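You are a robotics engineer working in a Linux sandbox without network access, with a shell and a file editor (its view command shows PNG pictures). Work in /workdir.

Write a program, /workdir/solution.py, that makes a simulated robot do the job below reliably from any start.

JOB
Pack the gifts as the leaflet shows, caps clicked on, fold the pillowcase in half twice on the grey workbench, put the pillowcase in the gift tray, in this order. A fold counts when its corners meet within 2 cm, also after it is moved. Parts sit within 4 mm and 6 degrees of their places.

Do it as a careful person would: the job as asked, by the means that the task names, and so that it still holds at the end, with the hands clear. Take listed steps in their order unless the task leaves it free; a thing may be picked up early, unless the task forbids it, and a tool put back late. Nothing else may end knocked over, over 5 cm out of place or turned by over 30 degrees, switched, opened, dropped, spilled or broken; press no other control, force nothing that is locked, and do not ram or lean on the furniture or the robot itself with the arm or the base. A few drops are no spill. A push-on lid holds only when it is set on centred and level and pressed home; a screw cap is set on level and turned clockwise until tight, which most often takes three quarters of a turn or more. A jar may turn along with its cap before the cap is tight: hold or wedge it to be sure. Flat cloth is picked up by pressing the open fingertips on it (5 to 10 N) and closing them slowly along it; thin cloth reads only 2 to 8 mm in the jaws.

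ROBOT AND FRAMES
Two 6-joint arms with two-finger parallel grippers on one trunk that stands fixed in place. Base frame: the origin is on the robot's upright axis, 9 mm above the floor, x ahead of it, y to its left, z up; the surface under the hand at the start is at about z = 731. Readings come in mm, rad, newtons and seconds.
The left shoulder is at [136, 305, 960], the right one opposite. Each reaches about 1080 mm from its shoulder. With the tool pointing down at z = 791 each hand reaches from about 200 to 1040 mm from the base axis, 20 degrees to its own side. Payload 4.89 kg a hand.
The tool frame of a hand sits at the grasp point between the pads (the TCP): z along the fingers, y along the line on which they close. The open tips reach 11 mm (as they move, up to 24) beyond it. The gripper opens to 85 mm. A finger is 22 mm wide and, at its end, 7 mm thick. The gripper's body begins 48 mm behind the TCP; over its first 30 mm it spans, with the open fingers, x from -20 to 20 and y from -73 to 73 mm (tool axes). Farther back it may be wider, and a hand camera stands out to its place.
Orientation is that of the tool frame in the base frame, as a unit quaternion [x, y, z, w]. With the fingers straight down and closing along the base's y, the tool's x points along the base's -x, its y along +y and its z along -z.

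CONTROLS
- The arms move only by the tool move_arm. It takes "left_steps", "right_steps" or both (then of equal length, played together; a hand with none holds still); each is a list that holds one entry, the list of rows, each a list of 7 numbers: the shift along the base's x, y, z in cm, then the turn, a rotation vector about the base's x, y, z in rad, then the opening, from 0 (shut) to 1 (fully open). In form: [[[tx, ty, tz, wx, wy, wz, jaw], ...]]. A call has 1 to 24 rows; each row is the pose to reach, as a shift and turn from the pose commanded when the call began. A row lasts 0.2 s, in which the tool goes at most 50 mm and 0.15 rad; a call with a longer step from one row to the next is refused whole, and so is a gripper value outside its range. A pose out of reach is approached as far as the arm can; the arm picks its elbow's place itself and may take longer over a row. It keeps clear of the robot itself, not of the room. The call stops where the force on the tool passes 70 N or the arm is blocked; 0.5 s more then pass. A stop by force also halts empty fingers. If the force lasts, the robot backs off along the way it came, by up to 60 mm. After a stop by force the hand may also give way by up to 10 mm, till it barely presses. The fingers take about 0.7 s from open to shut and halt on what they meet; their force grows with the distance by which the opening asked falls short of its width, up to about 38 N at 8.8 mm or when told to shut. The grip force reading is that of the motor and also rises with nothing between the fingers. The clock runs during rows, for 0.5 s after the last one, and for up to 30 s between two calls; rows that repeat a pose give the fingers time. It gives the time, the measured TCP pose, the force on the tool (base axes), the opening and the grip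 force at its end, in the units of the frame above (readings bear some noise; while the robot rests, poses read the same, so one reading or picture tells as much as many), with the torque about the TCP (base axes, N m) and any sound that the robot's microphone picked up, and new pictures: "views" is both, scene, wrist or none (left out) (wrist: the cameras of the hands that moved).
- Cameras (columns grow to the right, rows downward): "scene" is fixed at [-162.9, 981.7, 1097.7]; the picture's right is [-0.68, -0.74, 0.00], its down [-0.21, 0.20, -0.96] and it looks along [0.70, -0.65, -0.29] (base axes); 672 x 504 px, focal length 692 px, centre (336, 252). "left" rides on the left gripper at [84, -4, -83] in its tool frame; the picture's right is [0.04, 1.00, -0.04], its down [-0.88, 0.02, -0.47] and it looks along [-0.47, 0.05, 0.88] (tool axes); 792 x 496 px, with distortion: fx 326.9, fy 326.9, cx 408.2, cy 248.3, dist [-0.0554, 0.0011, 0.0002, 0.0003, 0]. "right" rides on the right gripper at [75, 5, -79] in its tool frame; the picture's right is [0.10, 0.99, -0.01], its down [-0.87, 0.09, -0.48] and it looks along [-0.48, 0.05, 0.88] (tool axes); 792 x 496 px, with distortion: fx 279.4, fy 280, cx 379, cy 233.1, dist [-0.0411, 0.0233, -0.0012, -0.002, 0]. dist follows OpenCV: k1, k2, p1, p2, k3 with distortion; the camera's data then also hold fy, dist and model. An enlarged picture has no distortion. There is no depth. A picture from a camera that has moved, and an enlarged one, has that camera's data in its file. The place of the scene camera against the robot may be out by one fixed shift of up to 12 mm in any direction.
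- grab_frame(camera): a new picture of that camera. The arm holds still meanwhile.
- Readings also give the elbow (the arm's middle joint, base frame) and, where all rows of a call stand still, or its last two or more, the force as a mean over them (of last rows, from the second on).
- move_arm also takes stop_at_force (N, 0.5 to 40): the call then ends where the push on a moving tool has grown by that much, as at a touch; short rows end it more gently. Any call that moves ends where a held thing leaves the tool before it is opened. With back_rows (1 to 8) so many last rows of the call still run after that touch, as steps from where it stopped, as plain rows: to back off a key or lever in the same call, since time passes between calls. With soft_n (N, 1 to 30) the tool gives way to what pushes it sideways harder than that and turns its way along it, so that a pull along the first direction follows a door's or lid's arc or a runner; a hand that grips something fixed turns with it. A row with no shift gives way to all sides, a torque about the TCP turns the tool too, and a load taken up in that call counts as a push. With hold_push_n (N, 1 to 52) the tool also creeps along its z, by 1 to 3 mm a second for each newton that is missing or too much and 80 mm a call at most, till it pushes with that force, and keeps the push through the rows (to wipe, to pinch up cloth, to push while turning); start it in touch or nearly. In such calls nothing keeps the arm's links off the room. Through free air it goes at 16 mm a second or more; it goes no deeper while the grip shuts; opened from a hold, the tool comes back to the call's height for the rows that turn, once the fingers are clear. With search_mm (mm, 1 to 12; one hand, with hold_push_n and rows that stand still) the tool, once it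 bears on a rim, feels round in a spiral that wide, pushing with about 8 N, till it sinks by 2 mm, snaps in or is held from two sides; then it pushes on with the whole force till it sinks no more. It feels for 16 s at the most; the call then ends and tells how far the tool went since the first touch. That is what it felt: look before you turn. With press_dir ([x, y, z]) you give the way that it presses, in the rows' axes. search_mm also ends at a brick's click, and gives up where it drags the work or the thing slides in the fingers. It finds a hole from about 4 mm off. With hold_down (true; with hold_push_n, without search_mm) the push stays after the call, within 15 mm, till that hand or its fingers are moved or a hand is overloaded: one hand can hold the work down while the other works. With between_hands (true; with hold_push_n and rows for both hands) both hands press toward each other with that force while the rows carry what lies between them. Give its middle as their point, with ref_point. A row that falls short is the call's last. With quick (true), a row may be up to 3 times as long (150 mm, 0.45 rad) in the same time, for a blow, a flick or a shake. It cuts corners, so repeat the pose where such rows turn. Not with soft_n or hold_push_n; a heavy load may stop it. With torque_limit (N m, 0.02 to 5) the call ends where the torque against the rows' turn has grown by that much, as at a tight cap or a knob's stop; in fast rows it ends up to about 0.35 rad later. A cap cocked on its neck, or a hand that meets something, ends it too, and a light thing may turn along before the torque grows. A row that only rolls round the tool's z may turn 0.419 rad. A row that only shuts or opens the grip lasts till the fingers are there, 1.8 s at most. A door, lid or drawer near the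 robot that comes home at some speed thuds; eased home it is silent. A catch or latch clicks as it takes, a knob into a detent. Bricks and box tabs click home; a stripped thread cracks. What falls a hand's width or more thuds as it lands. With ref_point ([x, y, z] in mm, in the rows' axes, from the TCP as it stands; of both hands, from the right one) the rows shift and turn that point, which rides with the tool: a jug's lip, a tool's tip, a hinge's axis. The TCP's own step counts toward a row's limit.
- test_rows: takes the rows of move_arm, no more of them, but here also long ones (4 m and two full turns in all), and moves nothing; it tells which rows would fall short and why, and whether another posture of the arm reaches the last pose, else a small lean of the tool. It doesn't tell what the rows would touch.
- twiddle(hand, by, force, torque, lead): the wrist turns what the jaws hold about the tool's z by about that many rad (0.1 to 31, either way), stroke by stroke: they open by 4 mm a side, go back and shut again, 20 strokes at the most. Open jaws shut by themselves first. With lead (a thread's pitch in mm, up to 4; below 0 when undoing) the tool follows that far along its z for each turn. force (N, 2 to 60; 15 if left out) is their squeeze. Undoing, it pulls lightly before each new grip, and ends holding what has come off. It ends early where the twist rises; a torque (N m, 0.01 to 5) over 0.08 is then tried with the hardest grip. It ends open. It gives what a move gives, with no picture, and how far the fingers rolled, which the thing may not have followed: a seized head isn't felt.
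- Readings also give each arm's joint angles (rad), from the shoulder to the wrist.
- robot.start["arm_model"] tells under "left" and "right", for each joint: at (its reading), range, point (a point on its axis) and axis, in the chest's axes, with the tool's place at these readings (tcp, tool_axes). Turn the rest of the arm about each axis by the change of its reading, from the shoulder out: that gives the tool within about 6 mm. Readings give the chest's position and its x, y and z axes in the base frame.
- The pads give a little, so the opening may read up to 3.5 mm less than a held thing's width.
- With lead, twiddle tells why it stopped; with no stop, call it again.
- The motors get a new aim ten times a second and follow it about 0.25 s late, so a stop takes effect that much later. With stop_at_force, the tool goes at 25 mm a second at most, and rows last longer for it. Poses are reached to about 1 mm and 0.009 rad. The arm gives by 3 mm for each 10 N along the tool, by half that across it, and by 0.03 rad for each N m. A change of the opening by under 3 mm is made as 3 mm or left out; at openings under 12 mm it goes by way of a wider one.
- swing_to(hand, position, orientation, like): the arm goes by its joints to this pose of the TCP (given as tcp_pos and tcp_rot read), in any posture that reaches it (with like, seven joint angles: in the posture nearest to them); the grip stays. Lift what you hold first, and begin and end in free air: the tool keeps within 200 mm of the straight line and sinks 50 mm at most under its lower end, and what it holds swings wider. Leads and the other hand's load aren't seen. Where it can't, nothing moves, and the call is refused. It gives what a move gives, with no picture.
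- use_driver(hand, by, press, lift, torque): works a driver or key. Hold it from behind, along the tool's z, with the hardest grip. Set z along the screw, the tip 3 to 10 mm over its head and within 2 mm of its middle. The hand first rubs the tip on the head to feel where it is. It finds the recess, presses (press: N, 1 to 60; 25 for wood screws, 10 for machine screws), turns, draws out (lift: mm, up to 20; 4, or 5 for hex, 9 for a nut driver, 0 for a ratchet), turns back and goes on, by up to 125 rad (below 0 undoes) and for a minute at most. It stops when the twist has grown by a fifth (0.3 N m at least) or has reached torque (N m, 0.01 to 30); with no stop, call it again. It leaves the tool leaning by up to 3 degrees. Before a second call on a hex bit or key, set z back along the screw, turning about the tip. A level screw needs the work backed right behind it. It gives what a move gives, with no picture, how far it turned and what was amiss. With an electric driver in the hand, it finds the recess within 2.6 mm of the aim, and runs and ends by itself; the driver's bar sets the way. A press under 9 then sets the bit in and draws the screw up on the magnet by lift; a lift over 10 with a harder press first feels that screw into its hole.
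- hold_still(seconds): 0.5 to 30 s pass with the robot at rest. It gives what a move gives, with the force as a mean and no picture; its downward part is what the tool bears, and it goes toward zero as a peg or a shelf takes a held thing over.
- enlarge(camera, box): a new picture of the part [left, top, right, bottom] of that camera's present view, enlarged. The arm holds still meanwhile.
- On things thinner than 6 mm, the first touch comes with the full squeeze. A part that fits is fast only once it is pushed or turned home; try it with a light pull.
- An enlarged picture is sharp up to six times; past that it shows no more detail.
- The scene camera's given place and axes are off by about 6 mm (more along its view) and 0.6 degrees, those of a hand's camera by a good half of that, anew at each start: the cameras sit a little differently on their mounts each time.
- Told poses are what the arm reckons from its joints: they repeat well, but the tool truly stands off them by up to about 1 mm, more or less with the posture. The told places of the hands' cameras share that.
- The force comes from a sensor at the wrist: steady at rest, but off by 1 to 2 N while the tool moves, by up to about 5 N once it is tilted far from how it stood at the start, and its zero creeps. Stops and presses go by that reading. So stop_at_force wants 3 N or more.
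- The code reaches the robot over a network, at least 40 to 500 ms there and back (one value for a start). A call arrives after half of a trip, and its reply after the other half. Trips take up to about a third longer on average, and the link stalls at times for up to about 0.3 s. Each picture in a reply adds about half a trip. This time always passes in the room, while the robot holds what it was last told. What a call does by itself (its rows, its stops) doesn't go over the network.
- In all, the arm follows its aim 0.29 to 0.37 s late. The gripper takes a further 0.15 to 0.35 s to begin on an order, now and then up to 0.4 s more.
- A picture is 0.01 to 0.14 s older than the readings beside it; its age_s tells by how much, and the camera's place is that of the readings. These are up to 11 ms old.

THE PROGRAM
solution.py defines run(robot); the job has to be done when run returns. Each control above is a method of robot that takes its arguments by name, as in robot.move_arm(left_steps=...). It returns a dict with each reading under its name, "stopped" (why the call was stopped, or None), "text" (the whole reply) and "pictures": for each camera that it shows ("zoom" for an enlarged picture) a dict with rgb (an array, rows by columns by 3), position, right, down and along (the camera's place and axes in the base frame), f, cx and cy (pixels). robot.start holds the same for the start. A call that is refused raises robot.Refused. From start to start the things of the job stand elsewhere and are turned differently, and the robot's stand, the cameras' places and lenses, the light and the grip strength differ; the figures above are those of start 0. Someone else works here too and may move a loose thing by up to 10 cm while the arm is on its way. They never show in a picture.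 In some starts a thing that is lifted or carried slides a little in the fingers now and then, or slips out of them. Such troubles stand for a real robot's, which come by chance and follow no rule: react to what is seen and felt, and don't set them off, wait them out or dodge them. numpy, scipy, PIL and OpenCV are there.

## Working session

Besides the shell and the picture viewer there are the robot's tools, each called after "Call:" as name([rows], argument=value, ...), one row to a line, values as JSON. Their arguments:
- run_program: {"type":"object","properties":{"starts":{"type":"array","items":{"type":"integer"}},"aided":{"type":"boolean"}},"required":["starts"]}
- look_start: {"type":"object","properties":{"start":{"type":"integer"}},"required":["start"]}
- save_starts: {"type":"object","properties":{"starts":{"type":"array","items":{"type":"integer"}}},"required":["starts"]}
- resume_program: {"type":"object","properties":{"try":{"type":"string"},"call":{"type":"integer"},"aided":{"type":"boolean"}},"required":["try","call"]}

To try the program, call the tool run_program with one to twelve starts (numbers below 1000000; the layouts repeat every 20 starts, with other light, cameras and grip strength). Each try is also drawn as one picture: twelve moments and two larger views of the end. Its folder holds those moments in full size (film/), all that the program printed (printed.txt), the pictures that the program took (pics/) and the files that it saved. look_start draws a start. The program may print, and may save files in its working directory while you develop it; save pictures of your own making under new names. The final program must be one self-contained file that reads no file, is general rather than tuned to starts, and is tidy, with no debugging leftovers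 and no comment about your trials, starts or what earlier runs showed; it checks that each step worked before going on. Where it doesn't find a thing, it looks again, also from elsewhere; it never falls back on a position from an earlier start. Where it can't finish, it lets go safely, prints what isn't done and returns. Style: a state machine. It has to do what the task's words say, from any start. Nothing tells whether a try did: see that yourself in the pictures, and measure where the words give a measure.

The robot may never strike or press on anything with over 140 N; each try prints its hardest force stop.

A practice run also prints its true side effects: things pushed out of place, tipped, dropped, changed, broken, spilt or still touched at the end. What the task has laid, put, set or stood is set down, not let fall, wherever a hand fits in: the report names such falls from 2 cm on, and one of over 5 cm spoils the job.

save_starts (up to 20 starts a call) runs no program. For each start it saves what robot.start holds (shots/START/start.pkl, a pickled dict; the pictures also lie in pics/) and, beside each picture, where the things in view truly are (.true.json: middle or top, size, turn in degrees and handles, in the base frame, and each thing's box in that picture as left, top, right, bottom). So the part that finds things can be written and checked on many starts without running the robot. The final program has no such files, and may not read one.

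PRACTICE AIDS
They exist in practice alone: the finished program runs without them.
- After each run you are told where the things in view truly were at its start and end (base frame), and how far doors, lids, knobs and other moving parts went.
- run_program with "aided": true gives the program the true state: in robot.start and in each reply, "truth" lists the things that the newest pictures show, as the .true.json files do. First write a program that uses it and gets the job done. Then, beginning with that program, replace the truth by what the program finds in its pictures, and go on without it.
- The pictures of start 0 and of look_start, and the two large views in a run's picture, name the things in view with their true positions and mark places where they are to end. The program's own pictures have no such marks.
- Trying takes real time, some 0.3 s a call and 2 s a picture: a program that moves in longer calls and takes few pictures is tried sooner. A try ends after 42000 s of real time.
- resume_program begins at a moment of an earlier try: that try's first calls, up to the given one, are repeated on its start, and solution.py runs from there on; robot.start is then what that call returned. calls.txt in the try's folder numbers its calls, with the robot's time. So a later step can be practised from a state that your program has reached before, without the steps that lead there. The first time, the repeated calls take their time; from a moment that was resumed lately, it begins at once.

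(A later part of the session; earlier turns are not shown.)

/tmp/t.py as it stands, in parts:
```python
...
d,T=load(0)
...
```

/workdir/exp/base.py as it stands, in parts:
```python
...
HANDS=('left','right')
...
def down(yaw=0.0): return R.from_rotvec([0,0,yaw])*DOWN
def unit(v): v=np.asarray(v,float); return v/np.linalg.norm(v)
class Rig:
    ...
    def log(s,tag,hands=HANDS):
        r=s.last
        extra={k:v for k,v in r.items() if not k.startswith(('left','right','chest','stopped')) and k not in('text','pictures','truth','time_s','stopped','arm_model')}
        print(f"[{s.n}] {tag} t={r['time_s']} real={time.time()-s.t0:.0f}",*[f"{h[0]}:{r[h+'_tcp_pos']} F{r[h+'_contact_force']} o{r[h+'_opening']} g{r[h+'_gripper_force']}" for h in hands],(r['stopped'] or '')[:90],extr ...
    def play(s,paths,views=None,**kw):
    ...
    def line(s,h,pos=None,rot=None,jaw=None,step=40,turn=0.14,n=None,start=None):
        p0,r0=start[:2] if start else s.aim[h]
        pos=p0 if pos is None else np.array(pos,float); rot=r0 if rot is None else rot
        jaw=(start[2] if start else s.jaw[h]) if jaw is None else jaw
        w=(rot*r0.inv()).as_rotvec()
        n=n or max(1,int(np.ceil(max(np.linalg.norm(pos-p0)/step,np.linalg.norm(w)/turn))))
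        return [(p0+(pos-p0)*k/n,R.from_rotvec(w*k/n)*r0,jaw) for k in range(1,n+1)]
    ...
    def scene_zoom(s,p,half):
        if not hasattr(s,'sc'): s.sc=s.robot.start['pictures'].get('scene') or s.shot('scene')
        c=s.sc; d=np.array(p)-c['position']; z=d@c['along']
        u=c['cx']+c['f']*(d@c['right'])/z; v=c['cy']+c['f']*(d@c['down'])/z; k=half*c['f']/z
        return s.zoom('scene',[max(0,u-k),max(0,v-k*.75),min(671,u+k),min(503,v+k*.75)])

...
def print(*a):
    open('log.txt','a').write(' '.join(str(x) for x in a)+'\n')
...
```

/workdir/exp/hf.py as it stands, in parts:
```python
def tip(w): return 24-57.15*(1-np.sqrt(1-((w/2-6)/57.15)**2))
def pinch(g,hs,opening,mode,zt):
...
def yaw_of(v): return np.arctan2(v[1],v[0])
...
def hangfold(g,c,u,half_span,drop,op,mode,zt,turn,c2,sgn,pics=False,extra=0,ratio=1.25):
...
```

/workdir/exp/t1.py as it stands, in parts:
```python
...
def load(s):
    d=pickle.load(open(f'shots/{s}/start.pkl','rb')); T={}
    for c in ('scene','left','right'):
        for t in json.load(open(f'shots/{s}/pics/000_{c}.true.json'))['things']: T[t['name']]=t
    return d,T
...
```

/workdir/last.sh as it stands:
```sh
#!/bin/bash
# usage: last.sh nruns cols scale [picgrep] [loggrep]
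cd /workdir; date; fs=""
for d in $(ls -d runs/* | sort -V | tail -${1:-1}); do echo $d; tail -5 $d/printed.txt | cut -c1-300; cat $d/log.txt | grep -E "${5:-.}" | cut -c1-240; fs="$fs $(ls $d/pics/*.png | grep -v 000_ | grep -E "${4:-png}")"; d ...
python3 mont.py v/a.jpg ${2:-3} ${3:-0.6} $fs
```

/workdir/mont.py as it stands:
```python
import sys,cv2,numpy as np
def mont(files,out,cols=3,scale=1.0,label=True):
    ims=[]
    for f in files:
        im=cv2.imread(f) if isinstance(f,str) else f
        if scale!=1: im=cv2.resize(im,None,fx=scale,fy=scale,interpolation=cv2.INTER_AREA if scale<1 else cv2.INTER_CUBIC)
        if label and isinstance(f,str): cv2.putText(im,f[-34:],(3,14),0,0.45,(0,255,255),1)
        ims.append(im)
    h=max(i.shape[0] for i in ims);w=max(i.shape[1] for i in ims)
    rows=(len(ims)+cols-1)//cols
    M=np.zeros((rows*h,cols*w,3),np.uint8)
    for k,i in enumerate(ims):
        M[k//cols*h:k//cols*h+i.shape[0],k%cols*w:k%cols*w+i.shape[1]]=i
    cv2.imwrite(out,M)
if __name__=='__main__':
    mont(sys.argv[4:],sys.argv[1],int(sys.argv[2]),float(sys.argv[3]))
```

View /workdir/start0/pics/000_scene.png

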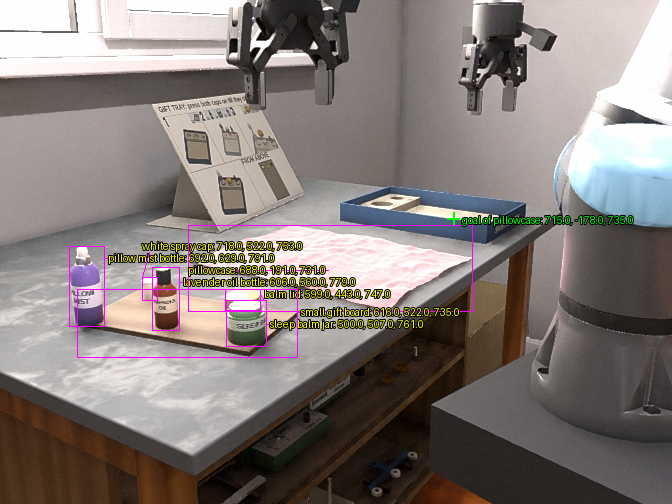

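```bash
cd /workdir && ./last.sh 6 4 0.55 zoom CLOTH; cat shots/3/pics/000_scene.true.json | python3 -c "
import json,sys
d=json.load(sys.stdin)
for t in (d if isinstance(d,list) else d.get('things',d)): print(t)
"
```

```text
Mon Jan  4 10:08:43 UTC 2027
runs/012_start3
CLOTH done [[701, -37, 737], [415, -132, 737], [409, -136, 739], [694, -38, 739]] top 752.0 open 0.54 d03 7 d12 7 d01 301 d23 301 d02 308 d13 294
CLOTH lift [[675, -31, 737], [449, -119, 737], [450, -123, 740], [658, -41, 739]] top 799.0 open 0.4 d03 20 d12 5 d01 243 d23 224 d02 243 d13 223
CLOTH hang [[706, -36, 737], [706, -42, 763], [708, -49, 769], [723, -39, 770]] top 914.0 open 0.1 d03 37 d12 9 d01 27 d23 18 d02 35 d13 19
CLOTH laid [[648, -55, 737], [617, -59, 737], [612, -69, 737], [622, -73, 741]] top 772.0 open 0.27 d03 32 d12 11 d01 31 d23 11 d02 39 d13 15
CLOTH done [[645, -49, 737], [616, -57, 737], [612, -68, 737], [620, -69, 741]] top 772.0 open 0.28 d03 32 d12 12 d01 30 d23 9 d02 38 d13 13
runs/012_start4
CLOTH done [[719, 17, 739], [433, -76, 739], [430, -81, 742], [715, 18, 741]] top 755.0 open 0.54 d03 5 d12 7 d01 301 d23 302 d02 305 d13 297
CLOTH lift [[685, 21, 739], [473, -71, 740], [471, -75, 742], [679, 20, 741]] top 800.0 open 0.4 d03 6 d12 5 d01 231 d23 229 d02 235 d13 225
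CLOTH hang [[717, 24, 749], [723, 4, 767], [715, -4, 770], [722, 23, 765]] top 915.0 open 0.08 d03 17 d12 12 d01 28 d23 28 d02 35 d13 19
CLOTH laid [[653, 1, 739], [642, -21, 739], [636, -31, 739], [642, -6, 745]] top 769.0 open 0.27 d03 14 d12 12 d01 25 d23 26 d02 36 d13 16
CLOTH done [[653, 1, 739], [642, -21, 739], [635, -32, 739], [642, -7, 745]] top 773.0 open 0.28 d03 15 d12 13 d01 25 d23 27 d02 38 d13 15
runs/012_start8
CLOTH done [[754, 104, 750], [468, 10, 751], [463, 6, 753], [748, 104, 752]] top 765.0 open 0.53 d03 6 d12 7 d01 301 d23 301 d02 307 d13 295
CLOTH lift [[709, 88, 750], [504, 26, 751], [502, 24, 753], [699, 86, 752]] top 816.0 open 0.37 d03 10 d12 3 d01 214 d23 207 d02 217 d13 204
CLOTH hang [[765, 91, 778], [746, 92, 777], [744, 86, 783], [768, 93, 793]] top 931.0 open 0.09 d03 15 d12 9 d01 19 d23 27 d02 22 d13 27
CLOTH laid [[678, 60, 752], [675, 71, 750], [668, 61, 750], [666, 56, 755]] top 786.0 open 0.24 d03 13 d12 12 d01 12 d23 7 d02 10 d13 18
CLOTH done [[679, 59, 752], [675, 70, 750], [668, 60, 750], [666, 55, 755]] top 781.0 open 0.27 d03 14 d12 12 d01 12 d23 7 d02 11 d13 18
runs/012_start10
CLOTH done [[753, -47, 741], [467, -142, 742], [463, -146, 744], [748, -46, 743]] top 758.0 open 0.53 d03 5 d12 6 d01 301 d23 302 d02 306 d13 297
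CLOTH lift [[718, -45, 741], [506, -129, 742], [507, -135, 745], [707, -46, 743]] top 807.0 open 0.4 d03 11 d12 7 d01 228 d23 219 d02 229 d13 217
CLOTH hang [[746, -64, 759], [741, -74, 777], [741, -84, 780], [762, -58, 774]] top 922.0 open 0.1 d03 23 d12 10 d01 21 d23 34 d02 29 d13 27
CLOTH laid [[691, -86, 742], [671, -101, 743], [669, -110, 741], [677, -89, 747]] top 777.0 open 0.26 d03 15 d12 9 d01 25 d23 23 d02 33 d13 14
CLOTH done [[690, -82, 742], [671, -98, 743], [670, -107, 741], [677, -85, 747]] top 766.0 open 0.28 d03 14 d12 9 d01 25 d23 24 d02 32 d13 15
runs/012_start13
CLOTH done [[759, 117, 734], [473, 21, 734], [467, 17, 736], [752, 117, 736]] top 749.0 open 0.53 d03 7 d12 7 d01 302 d23 302 d02 309 d13 295
CLOTH lift [[732, 108, 734], [490, 33, 735], [487, 31, 737], [721, 103, 736]] top 789.0 open 0.44 d03 12 d12 4 d01 253 d23 245 d02 257 d13 241
CLOTH hang [[721, 162, 734], [661, 155, 734], [729, 108, 751], [764, 122, 759]] top 904.0 open 0.14 d03 64 d12 84 d01 60 d23 39 d02 57 d13 111
CLOTH laid [[716, 181, 734], [651, 148, 734], [686, 91, 734], [679, 87, 739]] top 762.0 open 0.3 d03 101 d12 67 d01 73 d23 9 d02 95 d13 67
CLOTH done [[716, 181, 734], [651, 149, 734], [685, 91, 734], [678, 89, 738]] top 762.0 open 0.31 d03 100 d12 67 d01 72 d23 8 d02 95 d13 66
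runs/012_start15
CLOTH done [[771, 25, 731], [484, -69, 732], [481, -73, 735], [765, 26, 734]] top 748.0 open 0.53 d03 7 d12 6 d01 302 d23 301 d02 306 d13 297
CLOTH lift [[751, 32, 731], [530, -63, 733], [530, -67, 736], [728, 16, 733]] top 801.0 open 0.42 d03 28 d12 5 d01 241 d23 215 d02 242 d13 213
CLOTH hang [[806, 32, 737], [772, 2, 764], [770, -4, 767], [801, 22, 767]] top 915.0 open 0.11 d03 32 d12 7 d01 53 d23 40 d02 59 d13 35
CLOTH laid [[719, 4, 731], [694, -18, 732], [689, -29, 731], [695, -16, 737]] top 771.0 open 0.26 d03 32 d12 12 d01 33 d23 16 d02 45 d13 5
CLOTH done [[720, 9, 731], [695, -14, 732], [690, -25, 731], [697, -12, 736]] top 764.0 open 0.28 d03 32 d12 12 d01 34 d23 16 d02 45 d13 5
{'name': 'pillow mist bottle', 'centre': [657.0, 317.0, 798.0], 'size': [39.0, 39.0, 110.0], 'yaw': -26.0, 'tilt': 0, 'foot_top_z': [743.0, 853.0], 'box': [189, 231, 217, 294]}
{'name': 'sleep balm jar', 'centre': [437.0, 303.0, 767.0], 'size': [52.0, 52.0, 47.0], 'yaw': 163.0, 'tilt': 0, 'foot_top_z': [743.0, 791.0], 'box': [293, 293, 326, 334]}
{'name': 'lavender oil bottle', 'centre': [507.0, 359.0, 786.0], 'size': [33.0, 33.0, 84.0], 'yaw': -45.0, 'tilt': 0, 'foot_top_z': [743.0, 828.0], 'box': [241, 279, 264, 333]}
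{'name': 'white spray cap', 'centre': [639.0, 359.0, 758.0], 'size': [26.0, 26.0, 30.0], 'yaw': -110.0, 'tilt': 0, 'foot_top_z': [743.0, 773.0], 'box': [185, 284, 203, 307]}
{'name': 'balm lid', 'centre': [490.0, 230.0, 752.0], 'size': [52.0, 52.0, 17.0], 'yaw': 162.0, 'tilt': 0, 'foot_top_z': [743.0, 760.0], 'box': [296, 280, 326, 299]}
{'name': 'pillowcase', 'centre': [558.0, -12.0, 737.0], 'corners': [[754.0, -163.0, 738.0], [756.0, 138.0, 737.0], [353.0, 146.0, 737.0], [351.0, -156.0, 737.0]], 'top_z': 738.0, 'own_corners': [[353.0, 146.0, 737.0], [351.0, -156.0, 737.0], [754.0, -163.0, 738.0], [756.0, 138.0, 737.0]], 'lies_open': 1.0, 'box': [235, 194, 475, 300]}
{'name': 'grey workbench', 'top': [732.0, -41.0, 736.0], 'size': [1190.0, 800.0], 'yaw': -90.0}
{'name': 'gift tray', 'top': [497.0, -377.0, 740.0], 'size': [226.0, 261.0], 'yaw': -90.0}
{'name': 'small gift board', 'centre': [562.0, 317.0, 740.0], 'size': [146.0, 265.0, 7.0], 'yaw': -63.0, 'tilt': 0, 'foot_top_z': [736.0, 743.0], 'box': [154, 279, 330, 340]}
{'name': 'gift tray', 'centre': [539.0, -377.0, 757.0], 'size': [235.0, 354.0, 42.0], 'yaw': -90.0, 'tilt': 0, 'foot_top_z': [736.0, 778.0], 'box': [356, 148, 528, 220]}
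```

Call:
save_starts(starts=[1008,1028,1048,1068,1088,1108,1128,1148,1168,1188,1208,1228])

```text
shots/1008: start.pkl, pics/000_scene.true.json, pics/000_right.true.json, pics/000_left.true.json
shots/1028: start.pkl, pics/000_scene.true.json, pics/000_right.true.json, pics/000_left.true.json
shots/1048: start.pkl, pics/000_scene.true.json, pics/000_right.true.json, pics/000_left.true.json
shots/1068: start.pkl, pics/000_scene.true.json, pics/000_right.true.json, pics/000_left.true.json
shots/1088: start.pkl, pics/000_scene.true.json, pics/000_right.true.json, pics/000_left.true.json
shots/1108: start.pkl, pics/000_scene.true.json, pics/000_right.true.json, pics/000_left.true.json
shots/1128: start.pkl, pics/000_scene.true.json, pics/000_right.true.json, pics/000_left.true.json
shots/1148: start.pkl, pics/000_scene.true.json, pics/000_right.true.json, pics/000_left.true.json
shots/1168: start.pkl, pics/000_scene.true.json, pics/000_right.true.json, pics/000_left.true.json
shots/1188: start.pkl, pics/000_scene.true.json, pics/000_right.true.json, pics/000_left.true.json
shots/1208: start.pkl, pics/000_scene.true.json, pics/000_right.true.json, pics/000_left.true.json
shots/1228: start.pkl, pics/000_scene.true.json, pics/000_right.true.json, pics/000_left.true.json
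```

View /workdir/v/a.jpg

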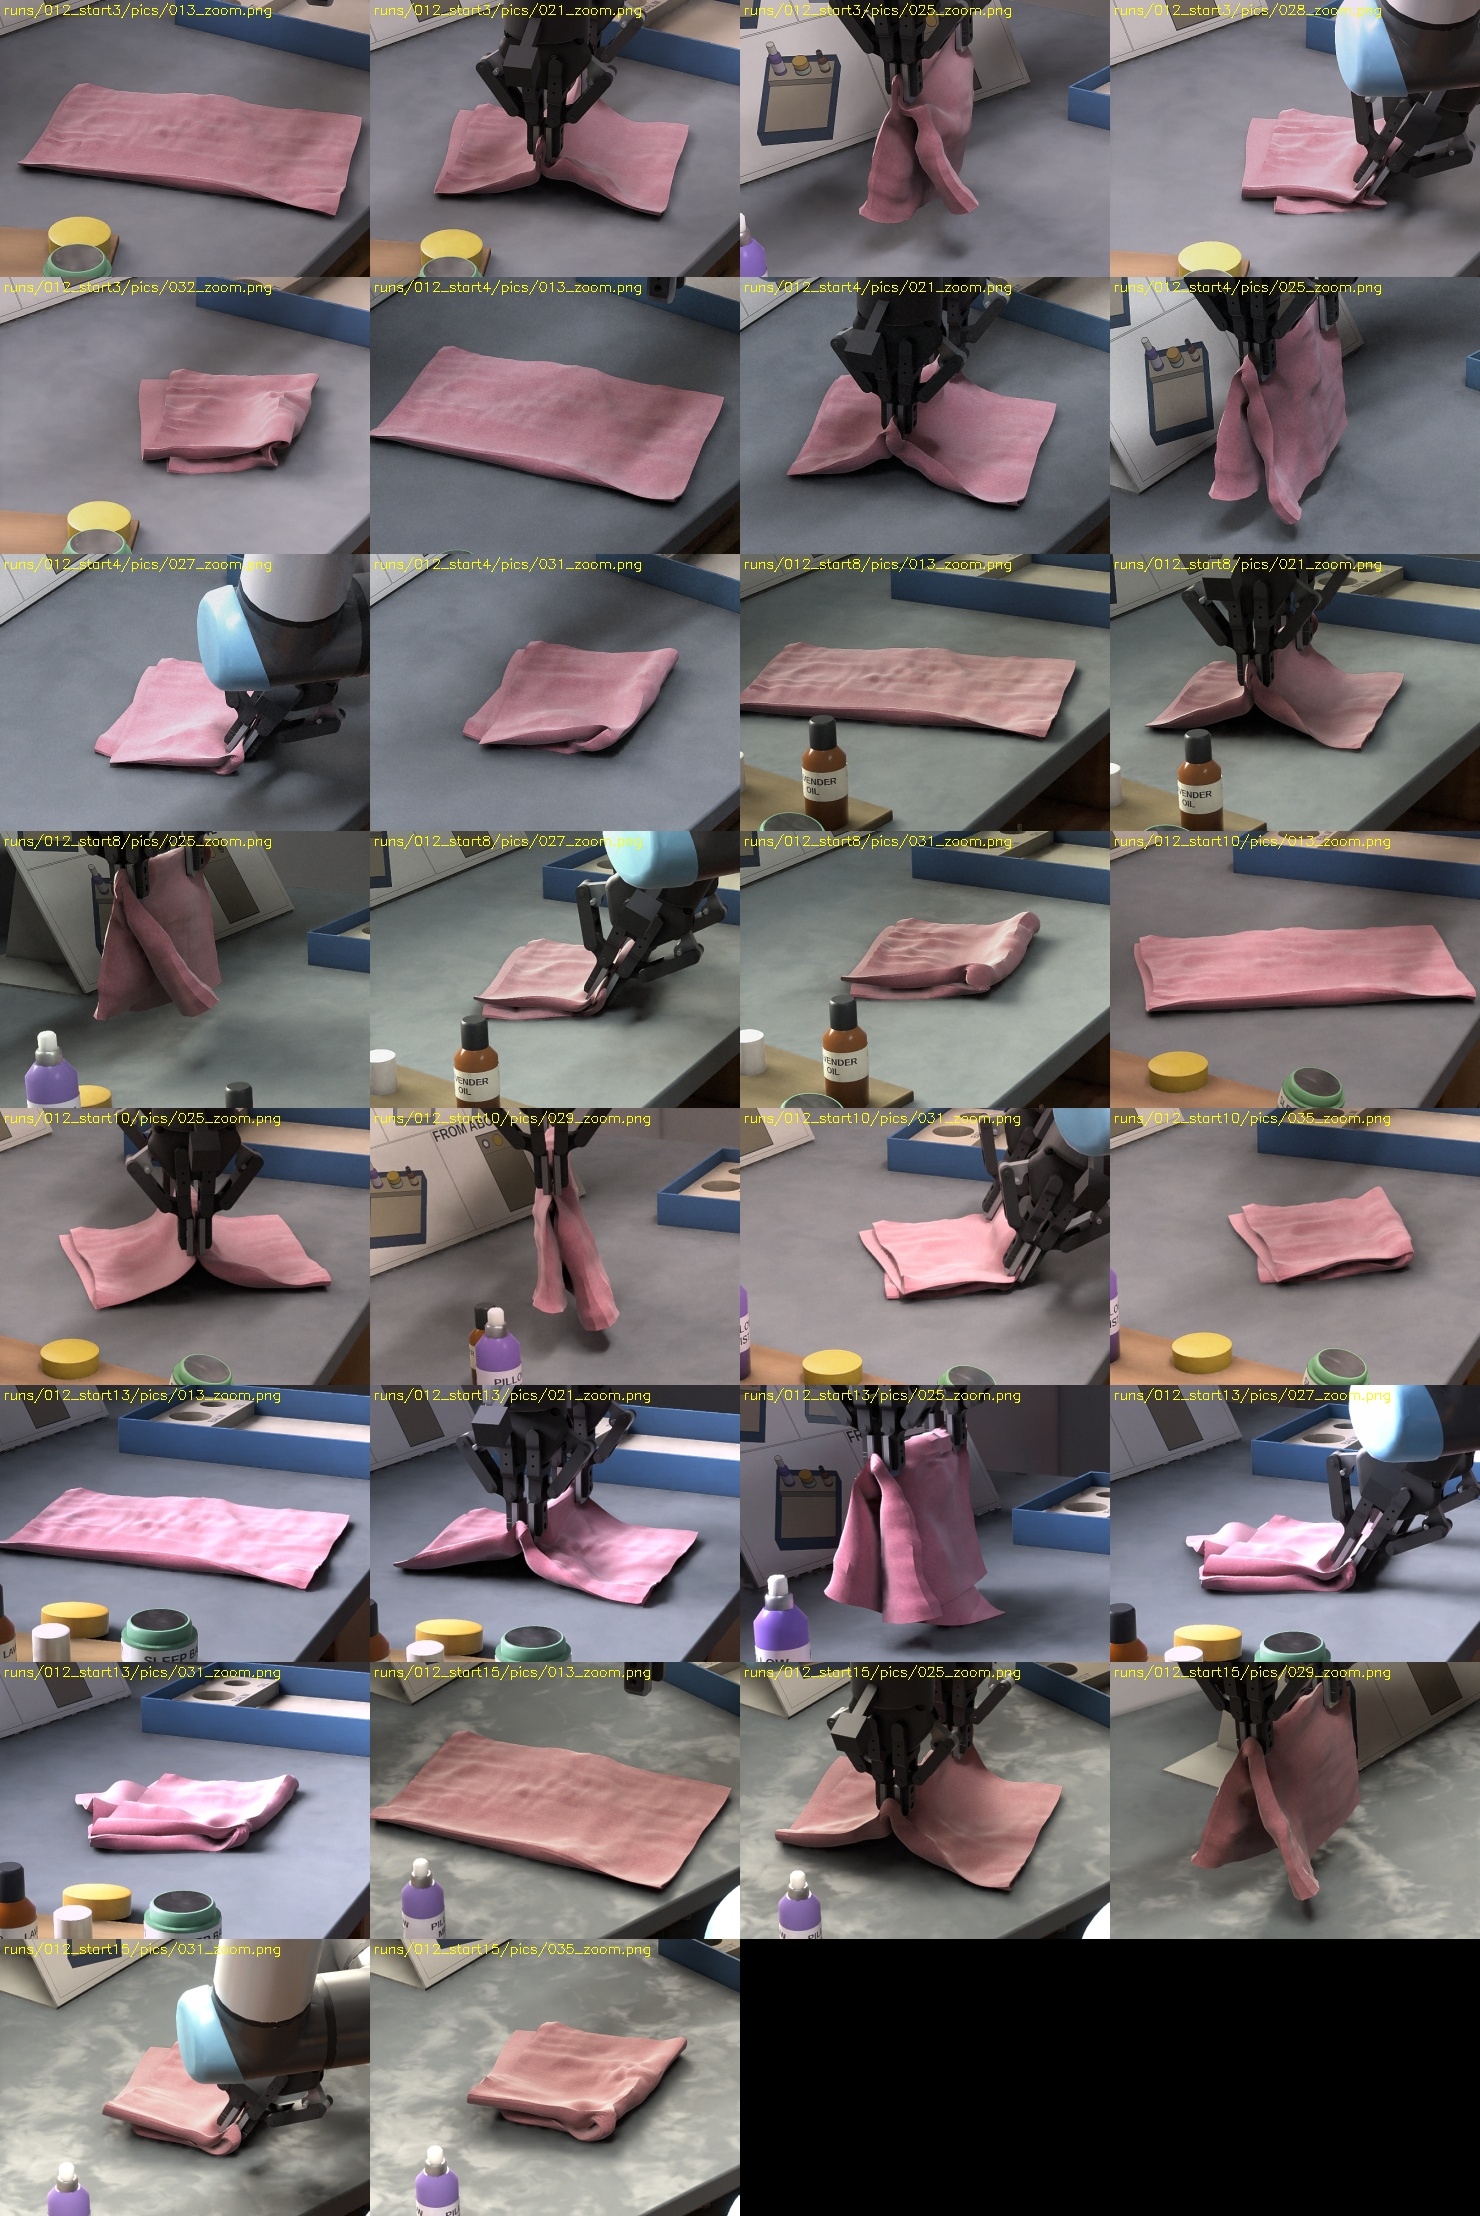

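```bash
cd /workdir && python3 - <<'E'
import pickle
K={}
for i in range(12):
    s=1008+20*i; d=pickle.load(open(f'shots/{s}/start.pkl','rb'))
    K[i]=(round(d['pictures']['left']['f'],1),round(d['pictures']['right']['f'],1))
    import json
    t=json.load(open(f'shots/{s}/pics/000_scene.true.json')); t=t if isinstance(t,list) else t['things']
    print(s,K[i],[ (x.get('own_corners')) for x in t if x['name']=='pillowcase'],[ (x.get('top'),x['size']) for x in t if x['name']=='gift tray' and 'top' in x])
open('exp/key.py','w').write('KEY=%r\ndef variant(robot):\n    p=robot.start["pictures"]; return min(KEY,key=lambda k:abs(KEY[k][0]-p["left"]["f"])+abs(KEY[k][1]-p["right"]["f"]))\n'%K)
E
cat > exp/f2.py <<'E'
def corners(g): return np.array(g.truth['pillowcase']['own_corners'])
def rep(g,tag,o,t,at=None,half=150):
    g.scene_zoom(o if at is None else at,half)
    C=corners(g); v=np.cross(Z,t); T=g.truth['pillowcase']
    D=np.linalg.norm(C[:,None]-C[None],axis=2)
    print('CL',tag,' '.join('(%d %d %d)'%(round((c-o)@t),round((c-o)@v),round(c[2]-o[2])) for c in C),'top',round(T['top_z']-o[2]),'open',T['lies_open'],'d03 %d d12 %d max %d'%(D[0,3],D[1,2],D.max()))
class Pair:
    """two hands side by side; t = closing direction"""
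    def __init__(s,g,t,span):
        s.g=g; s.span=span; v=np.cross(Z,t); s.S={'left':np.sign(v[1]),'right':-np.sign(v[1])}
    def pose(s,h,p,t,tilt=0):
        v=np.cross(Z,t); r=R.from_rotvec(-v*tilt)*down(yaw_of(-v*s.S[h]))   # tilt>0: tips point along +t
        return (p+v*s.S[h]*s.span/2-r.apply([0,0,24]),r)
    def go(s,p,t,tilt=0,jaw=None,step=40,**kw):
        return s.g.play({h:s.g.line(h,*s.pose(h,p,t,tilt),jaw,step=step) for h in HANDS},**kw)
    def path(s,pts,**kw):
        return s.g.play({h:[(*s.pose(h,p,t,tilt),j) for p,t,tilt,j in pts] for h in HANDS},**kw)
def seg(a,b,step):
    n=max(1,int(np.ceil(np.linalg.norm(b-a)/step))); return [a+(b-a)*k/n for k in range(1,n+1)]
def fold1(g,turn):
    C=corners(g); zt=g.truth['grey workbench_top']['top'][2]
    nl,nr,fr,fl=C
    ex=unit((fl+fr-nl-nr)*[1,1,0]); ey=np.cross(Z,ex); c=C.mean(0)
    return hangfold(g,c,ey,130,200,48,(8,1),zt,np.radians(turn)-yaw_of(ex),c-ex*10,-1),zt
def strip(g,zt):
    C=corners(g); nl,nr,fr,fl=C
    A=(nl+fl)/2; B=(nr+fr)/2; A[2]=B[2]=zt
    if A[0]>B[0]: A,B=B,A
    cen=np.array(g.truth['pillowcase']['centre']); t=unit(A-B); d=np.cross(Z,t); d*=np.sign((cen-A)@d)
    return A,B,d   # near corner, far corner, toward crease
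E
cat > exp/c9.py <<'E'
def run(robot):
    g=Rig(robot); k=variant(robot)
    kind,w,F,rel,b=[('swing',50,10,'drop',170),('swing',50,10,'unpinch',170),('swing',70,10,'drop',170),('swing',70,10,'unpinch',170),('swing',44,14,'unpinch',155),('swing',60,14,'back',180),
                ('conv',50,10,0.0,170),('conv',44,14,0.0,170),('conv',70,10,0.0,170),('conv',50,10,0.5,170),('conv',60,14,0.5,155),('conv',50,14,0.0,180)][k]
    print('VAR',k,kind,w,F,rel,b)
    o,zt=fold1(g,-80)
    A,B,d=strip(g,zt); a=14; L=302
    if kind=='conv': A,B=B,A
    t=unit(A-B); P=Pair(g,t,b-a); e=w/2+10
    p=A+d*(a+b)/2-t*e
    P.go(p+Z*220,t); P.go(p+Z*100,t,jaw=w); P.go(p+Z*8,t)
    pinch(g,HANDS,w,(F,2),zt)
    P.go(p+Z*40,t,step=15); g.log('lift'); rep(g,'lift',A,t)
    Lh=L-e-w/2; m=p+t*e
    if kind=='swing':
        top=m-t*40+Z*(Lh+12); O=A-t*40; m=m-t*40
        P.path([(q,t,0,0) for q in seg(p+Z*40,m-t*120+Z*(Lh+12),25)+seg(m-t*120+Z*(Lh+12),top,15)]); rep(g,'hang',O,t,O+Z*130,230)
        mid=m-t*(L/2-5)+Z*(Lh-L/2); end=m-t*(e+w/2)+Z*25
        P.path([(q,t,0,0) for q in seg(top,m+Z*(Lh+2),10)+seg(m+Z*(Lh+2),mid,15)]); rep(g,'half',O,t,O-t*70)
        P.path([(q,t,0,0) for q in seg(mid,end,12)]); g.log('laid'); rep(g,'laid',O,t,O-t*70)
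        if rel=='drop':
            P.path([(end+t*w/2*s,t,0,w*s) for s in (.33,.66,1,1)]); fin=end+t*w/2
        elif rel=='back':
            P.path([(q,t,0,0) for q in seg(end,end-t*8-Z*14,4)]); end=end-t*8-Z*14
            P.path([(end+t*(w/2+8)*s,t,0,w*s) for s in (.33,.66,1,1)]); fin=end+t*(w/2+8)
        else:
            P.path([(q,t,0,0) for q in seg(end,end-t*8-Z*19,4)]); end=end-t*8-Z*19; g.log('down')
            P.path([(end+t*(w/2+8)*s-Z*(24-tip(w*s)),t,0,w*s) for s in (.25,.5,.75,1,1)]); fin=end+t*(w/2+8); g.log('open')
        P.go(fin+Z*150,t); rep(g,'done',O,t,O-t*70)
    else:
        O=B; m2=m-t*L   # target edge
        end=m2+t*(e+w/2)+Z*25; c=(p+end)/2; c[2]=zt; rad=np.linalg.norm((p-end)[:2])/2
        pts=[c+t*rad*np.cos(x)+Z*(25+(Lh-L/2-25)*np.sin(x)) for x in np.linspace(0.3,np.pi,20)]
        P.path([(q,t,-rel*i/19,0) for i,q in enumerate(pts)]); g.log('laid'); rep(g,'laid',O,-t,O+t*70)
        P.path([(end-Z*8,t,-rel,j) for j in (0,36,36)]); rep(g,'open',O,-t,O+t*70)
        fin=end-Z*8-t*(w+30)
        P.go(fin,t,-rel,step=10); rep(g,'swept',O,-t,O+t*70)
        P.go(fin+Z*150,t); rep(g,'done',O,-t,O+t*70)
E
cat exp/base.py exp/key.py exp/hf.py exp/f2.py exp/c9.py > solution.py
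```

```text
1008 (349.1, 283.8) [[[399.0, 278.0, 750.0], [412.0, -23.0, 750.0], [815.0, -11.0, 752.0], [802.0, 290.0, 750.0]]] [([570.0, -237.0, 753.0], [214.0, 247.0])]
1028 (349.4, 322.8) [[[399.0, 278.0, 750.0], [412.0, -23.0, 750.0], [815.0, -11.0, 752.0], [802.0, 290.0, 750.0]]] [([570.0, -237.0, 753.0], [214.0, 247.0])]
1048 (310.8, 321.3) [[[399.0, 278.0, 750.0], [412.0, -23.0, 750.0], [815.0, -11.0, 752.0], [802.0, 290.0, 750.0]]] [([570.0, -237.0, 753.0], [214.0, 247.0])]
1068 (270.7, 274.2) [[[399.0, 278.0, 750.0], [412.0, -23.0, 750.0], [815.0, -11.0, 752.0], [802.0, 290.0, 750.0]]] [([570.0, -237.0, 753.0], [214.0, 247.0])]
1088 (298.0, 273.5) [[[399.0, 278.0, 750.0], [412.0, -23.0, 750.0], [815.0, -11.0, 752.0], [802.0, 290.0, 750.0]]] [([570.0, -237.0, 753.0], [214.0, 247.0])]
1108 (359.8, 322.4) [[[399.0, 278.0, 750.0], [412.0, -23.0, 750.0], [815.0, -11.0, 752.0], [802.0, 290.0, 750.0]]] [([570.0, -237.0, 753.0], [214.0, 247.0])]
1128 (309.2, 330.1) [[[399.0, 278.0, 750.0], [412.0, -23.0, 750.0], [815.0, -11.0, 752.0], [802.0, 290.0, 750.0]]] [([570.0, -237.0, 753.0], [214.0, 247.0])]
1148 (313.1, 303.5) [[[399.0, 278.0, 750.0], [412.0, -23.0, 750.0], [815.0, -11.0, 752.0], [802.0, 290.0, 750.0]]] [([570.0, -237.0, 753.0], [214.0, 247.0])]
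1168 (262.8, 270.1) [[[399.0, 278.0, 750.0], [412.0, -23.0, 750.0], [815.0, -11.0, 752.0], [802.0, 290.0, 750.0]]] [([570.0, -237.0, 753.0], [214.0, 247.0])]
1188 (275.7, 285.2) [[[399.0, 278.0, 750.0], [412.0, -23.0, 750.0], [815.0, -11.0, 752.0], [802.0, 290.0, 750.0]]] [([570.0, -237.0, 753.0], [214.0, 247.0])]
1208 (296.9, 365.7) [[[399.0, 278.0, 750.0], [412.0, -23.0, 750.0], [815.0, -11.0, 752.0], [802.0, 290.0, 750.0]]] [([570.0, -237.0, 753.0], [214.0, 247.0])]
1228 (332.3, 269.4) [[[399.0, 278.0, 750.0], [412.0, -23.0, 750.0], [815.0, -11.0, 752.0], [802.0, 290.0, 750.0]]] [([570.0, -237.0, 753.0], [214.0, 247.0])]
```

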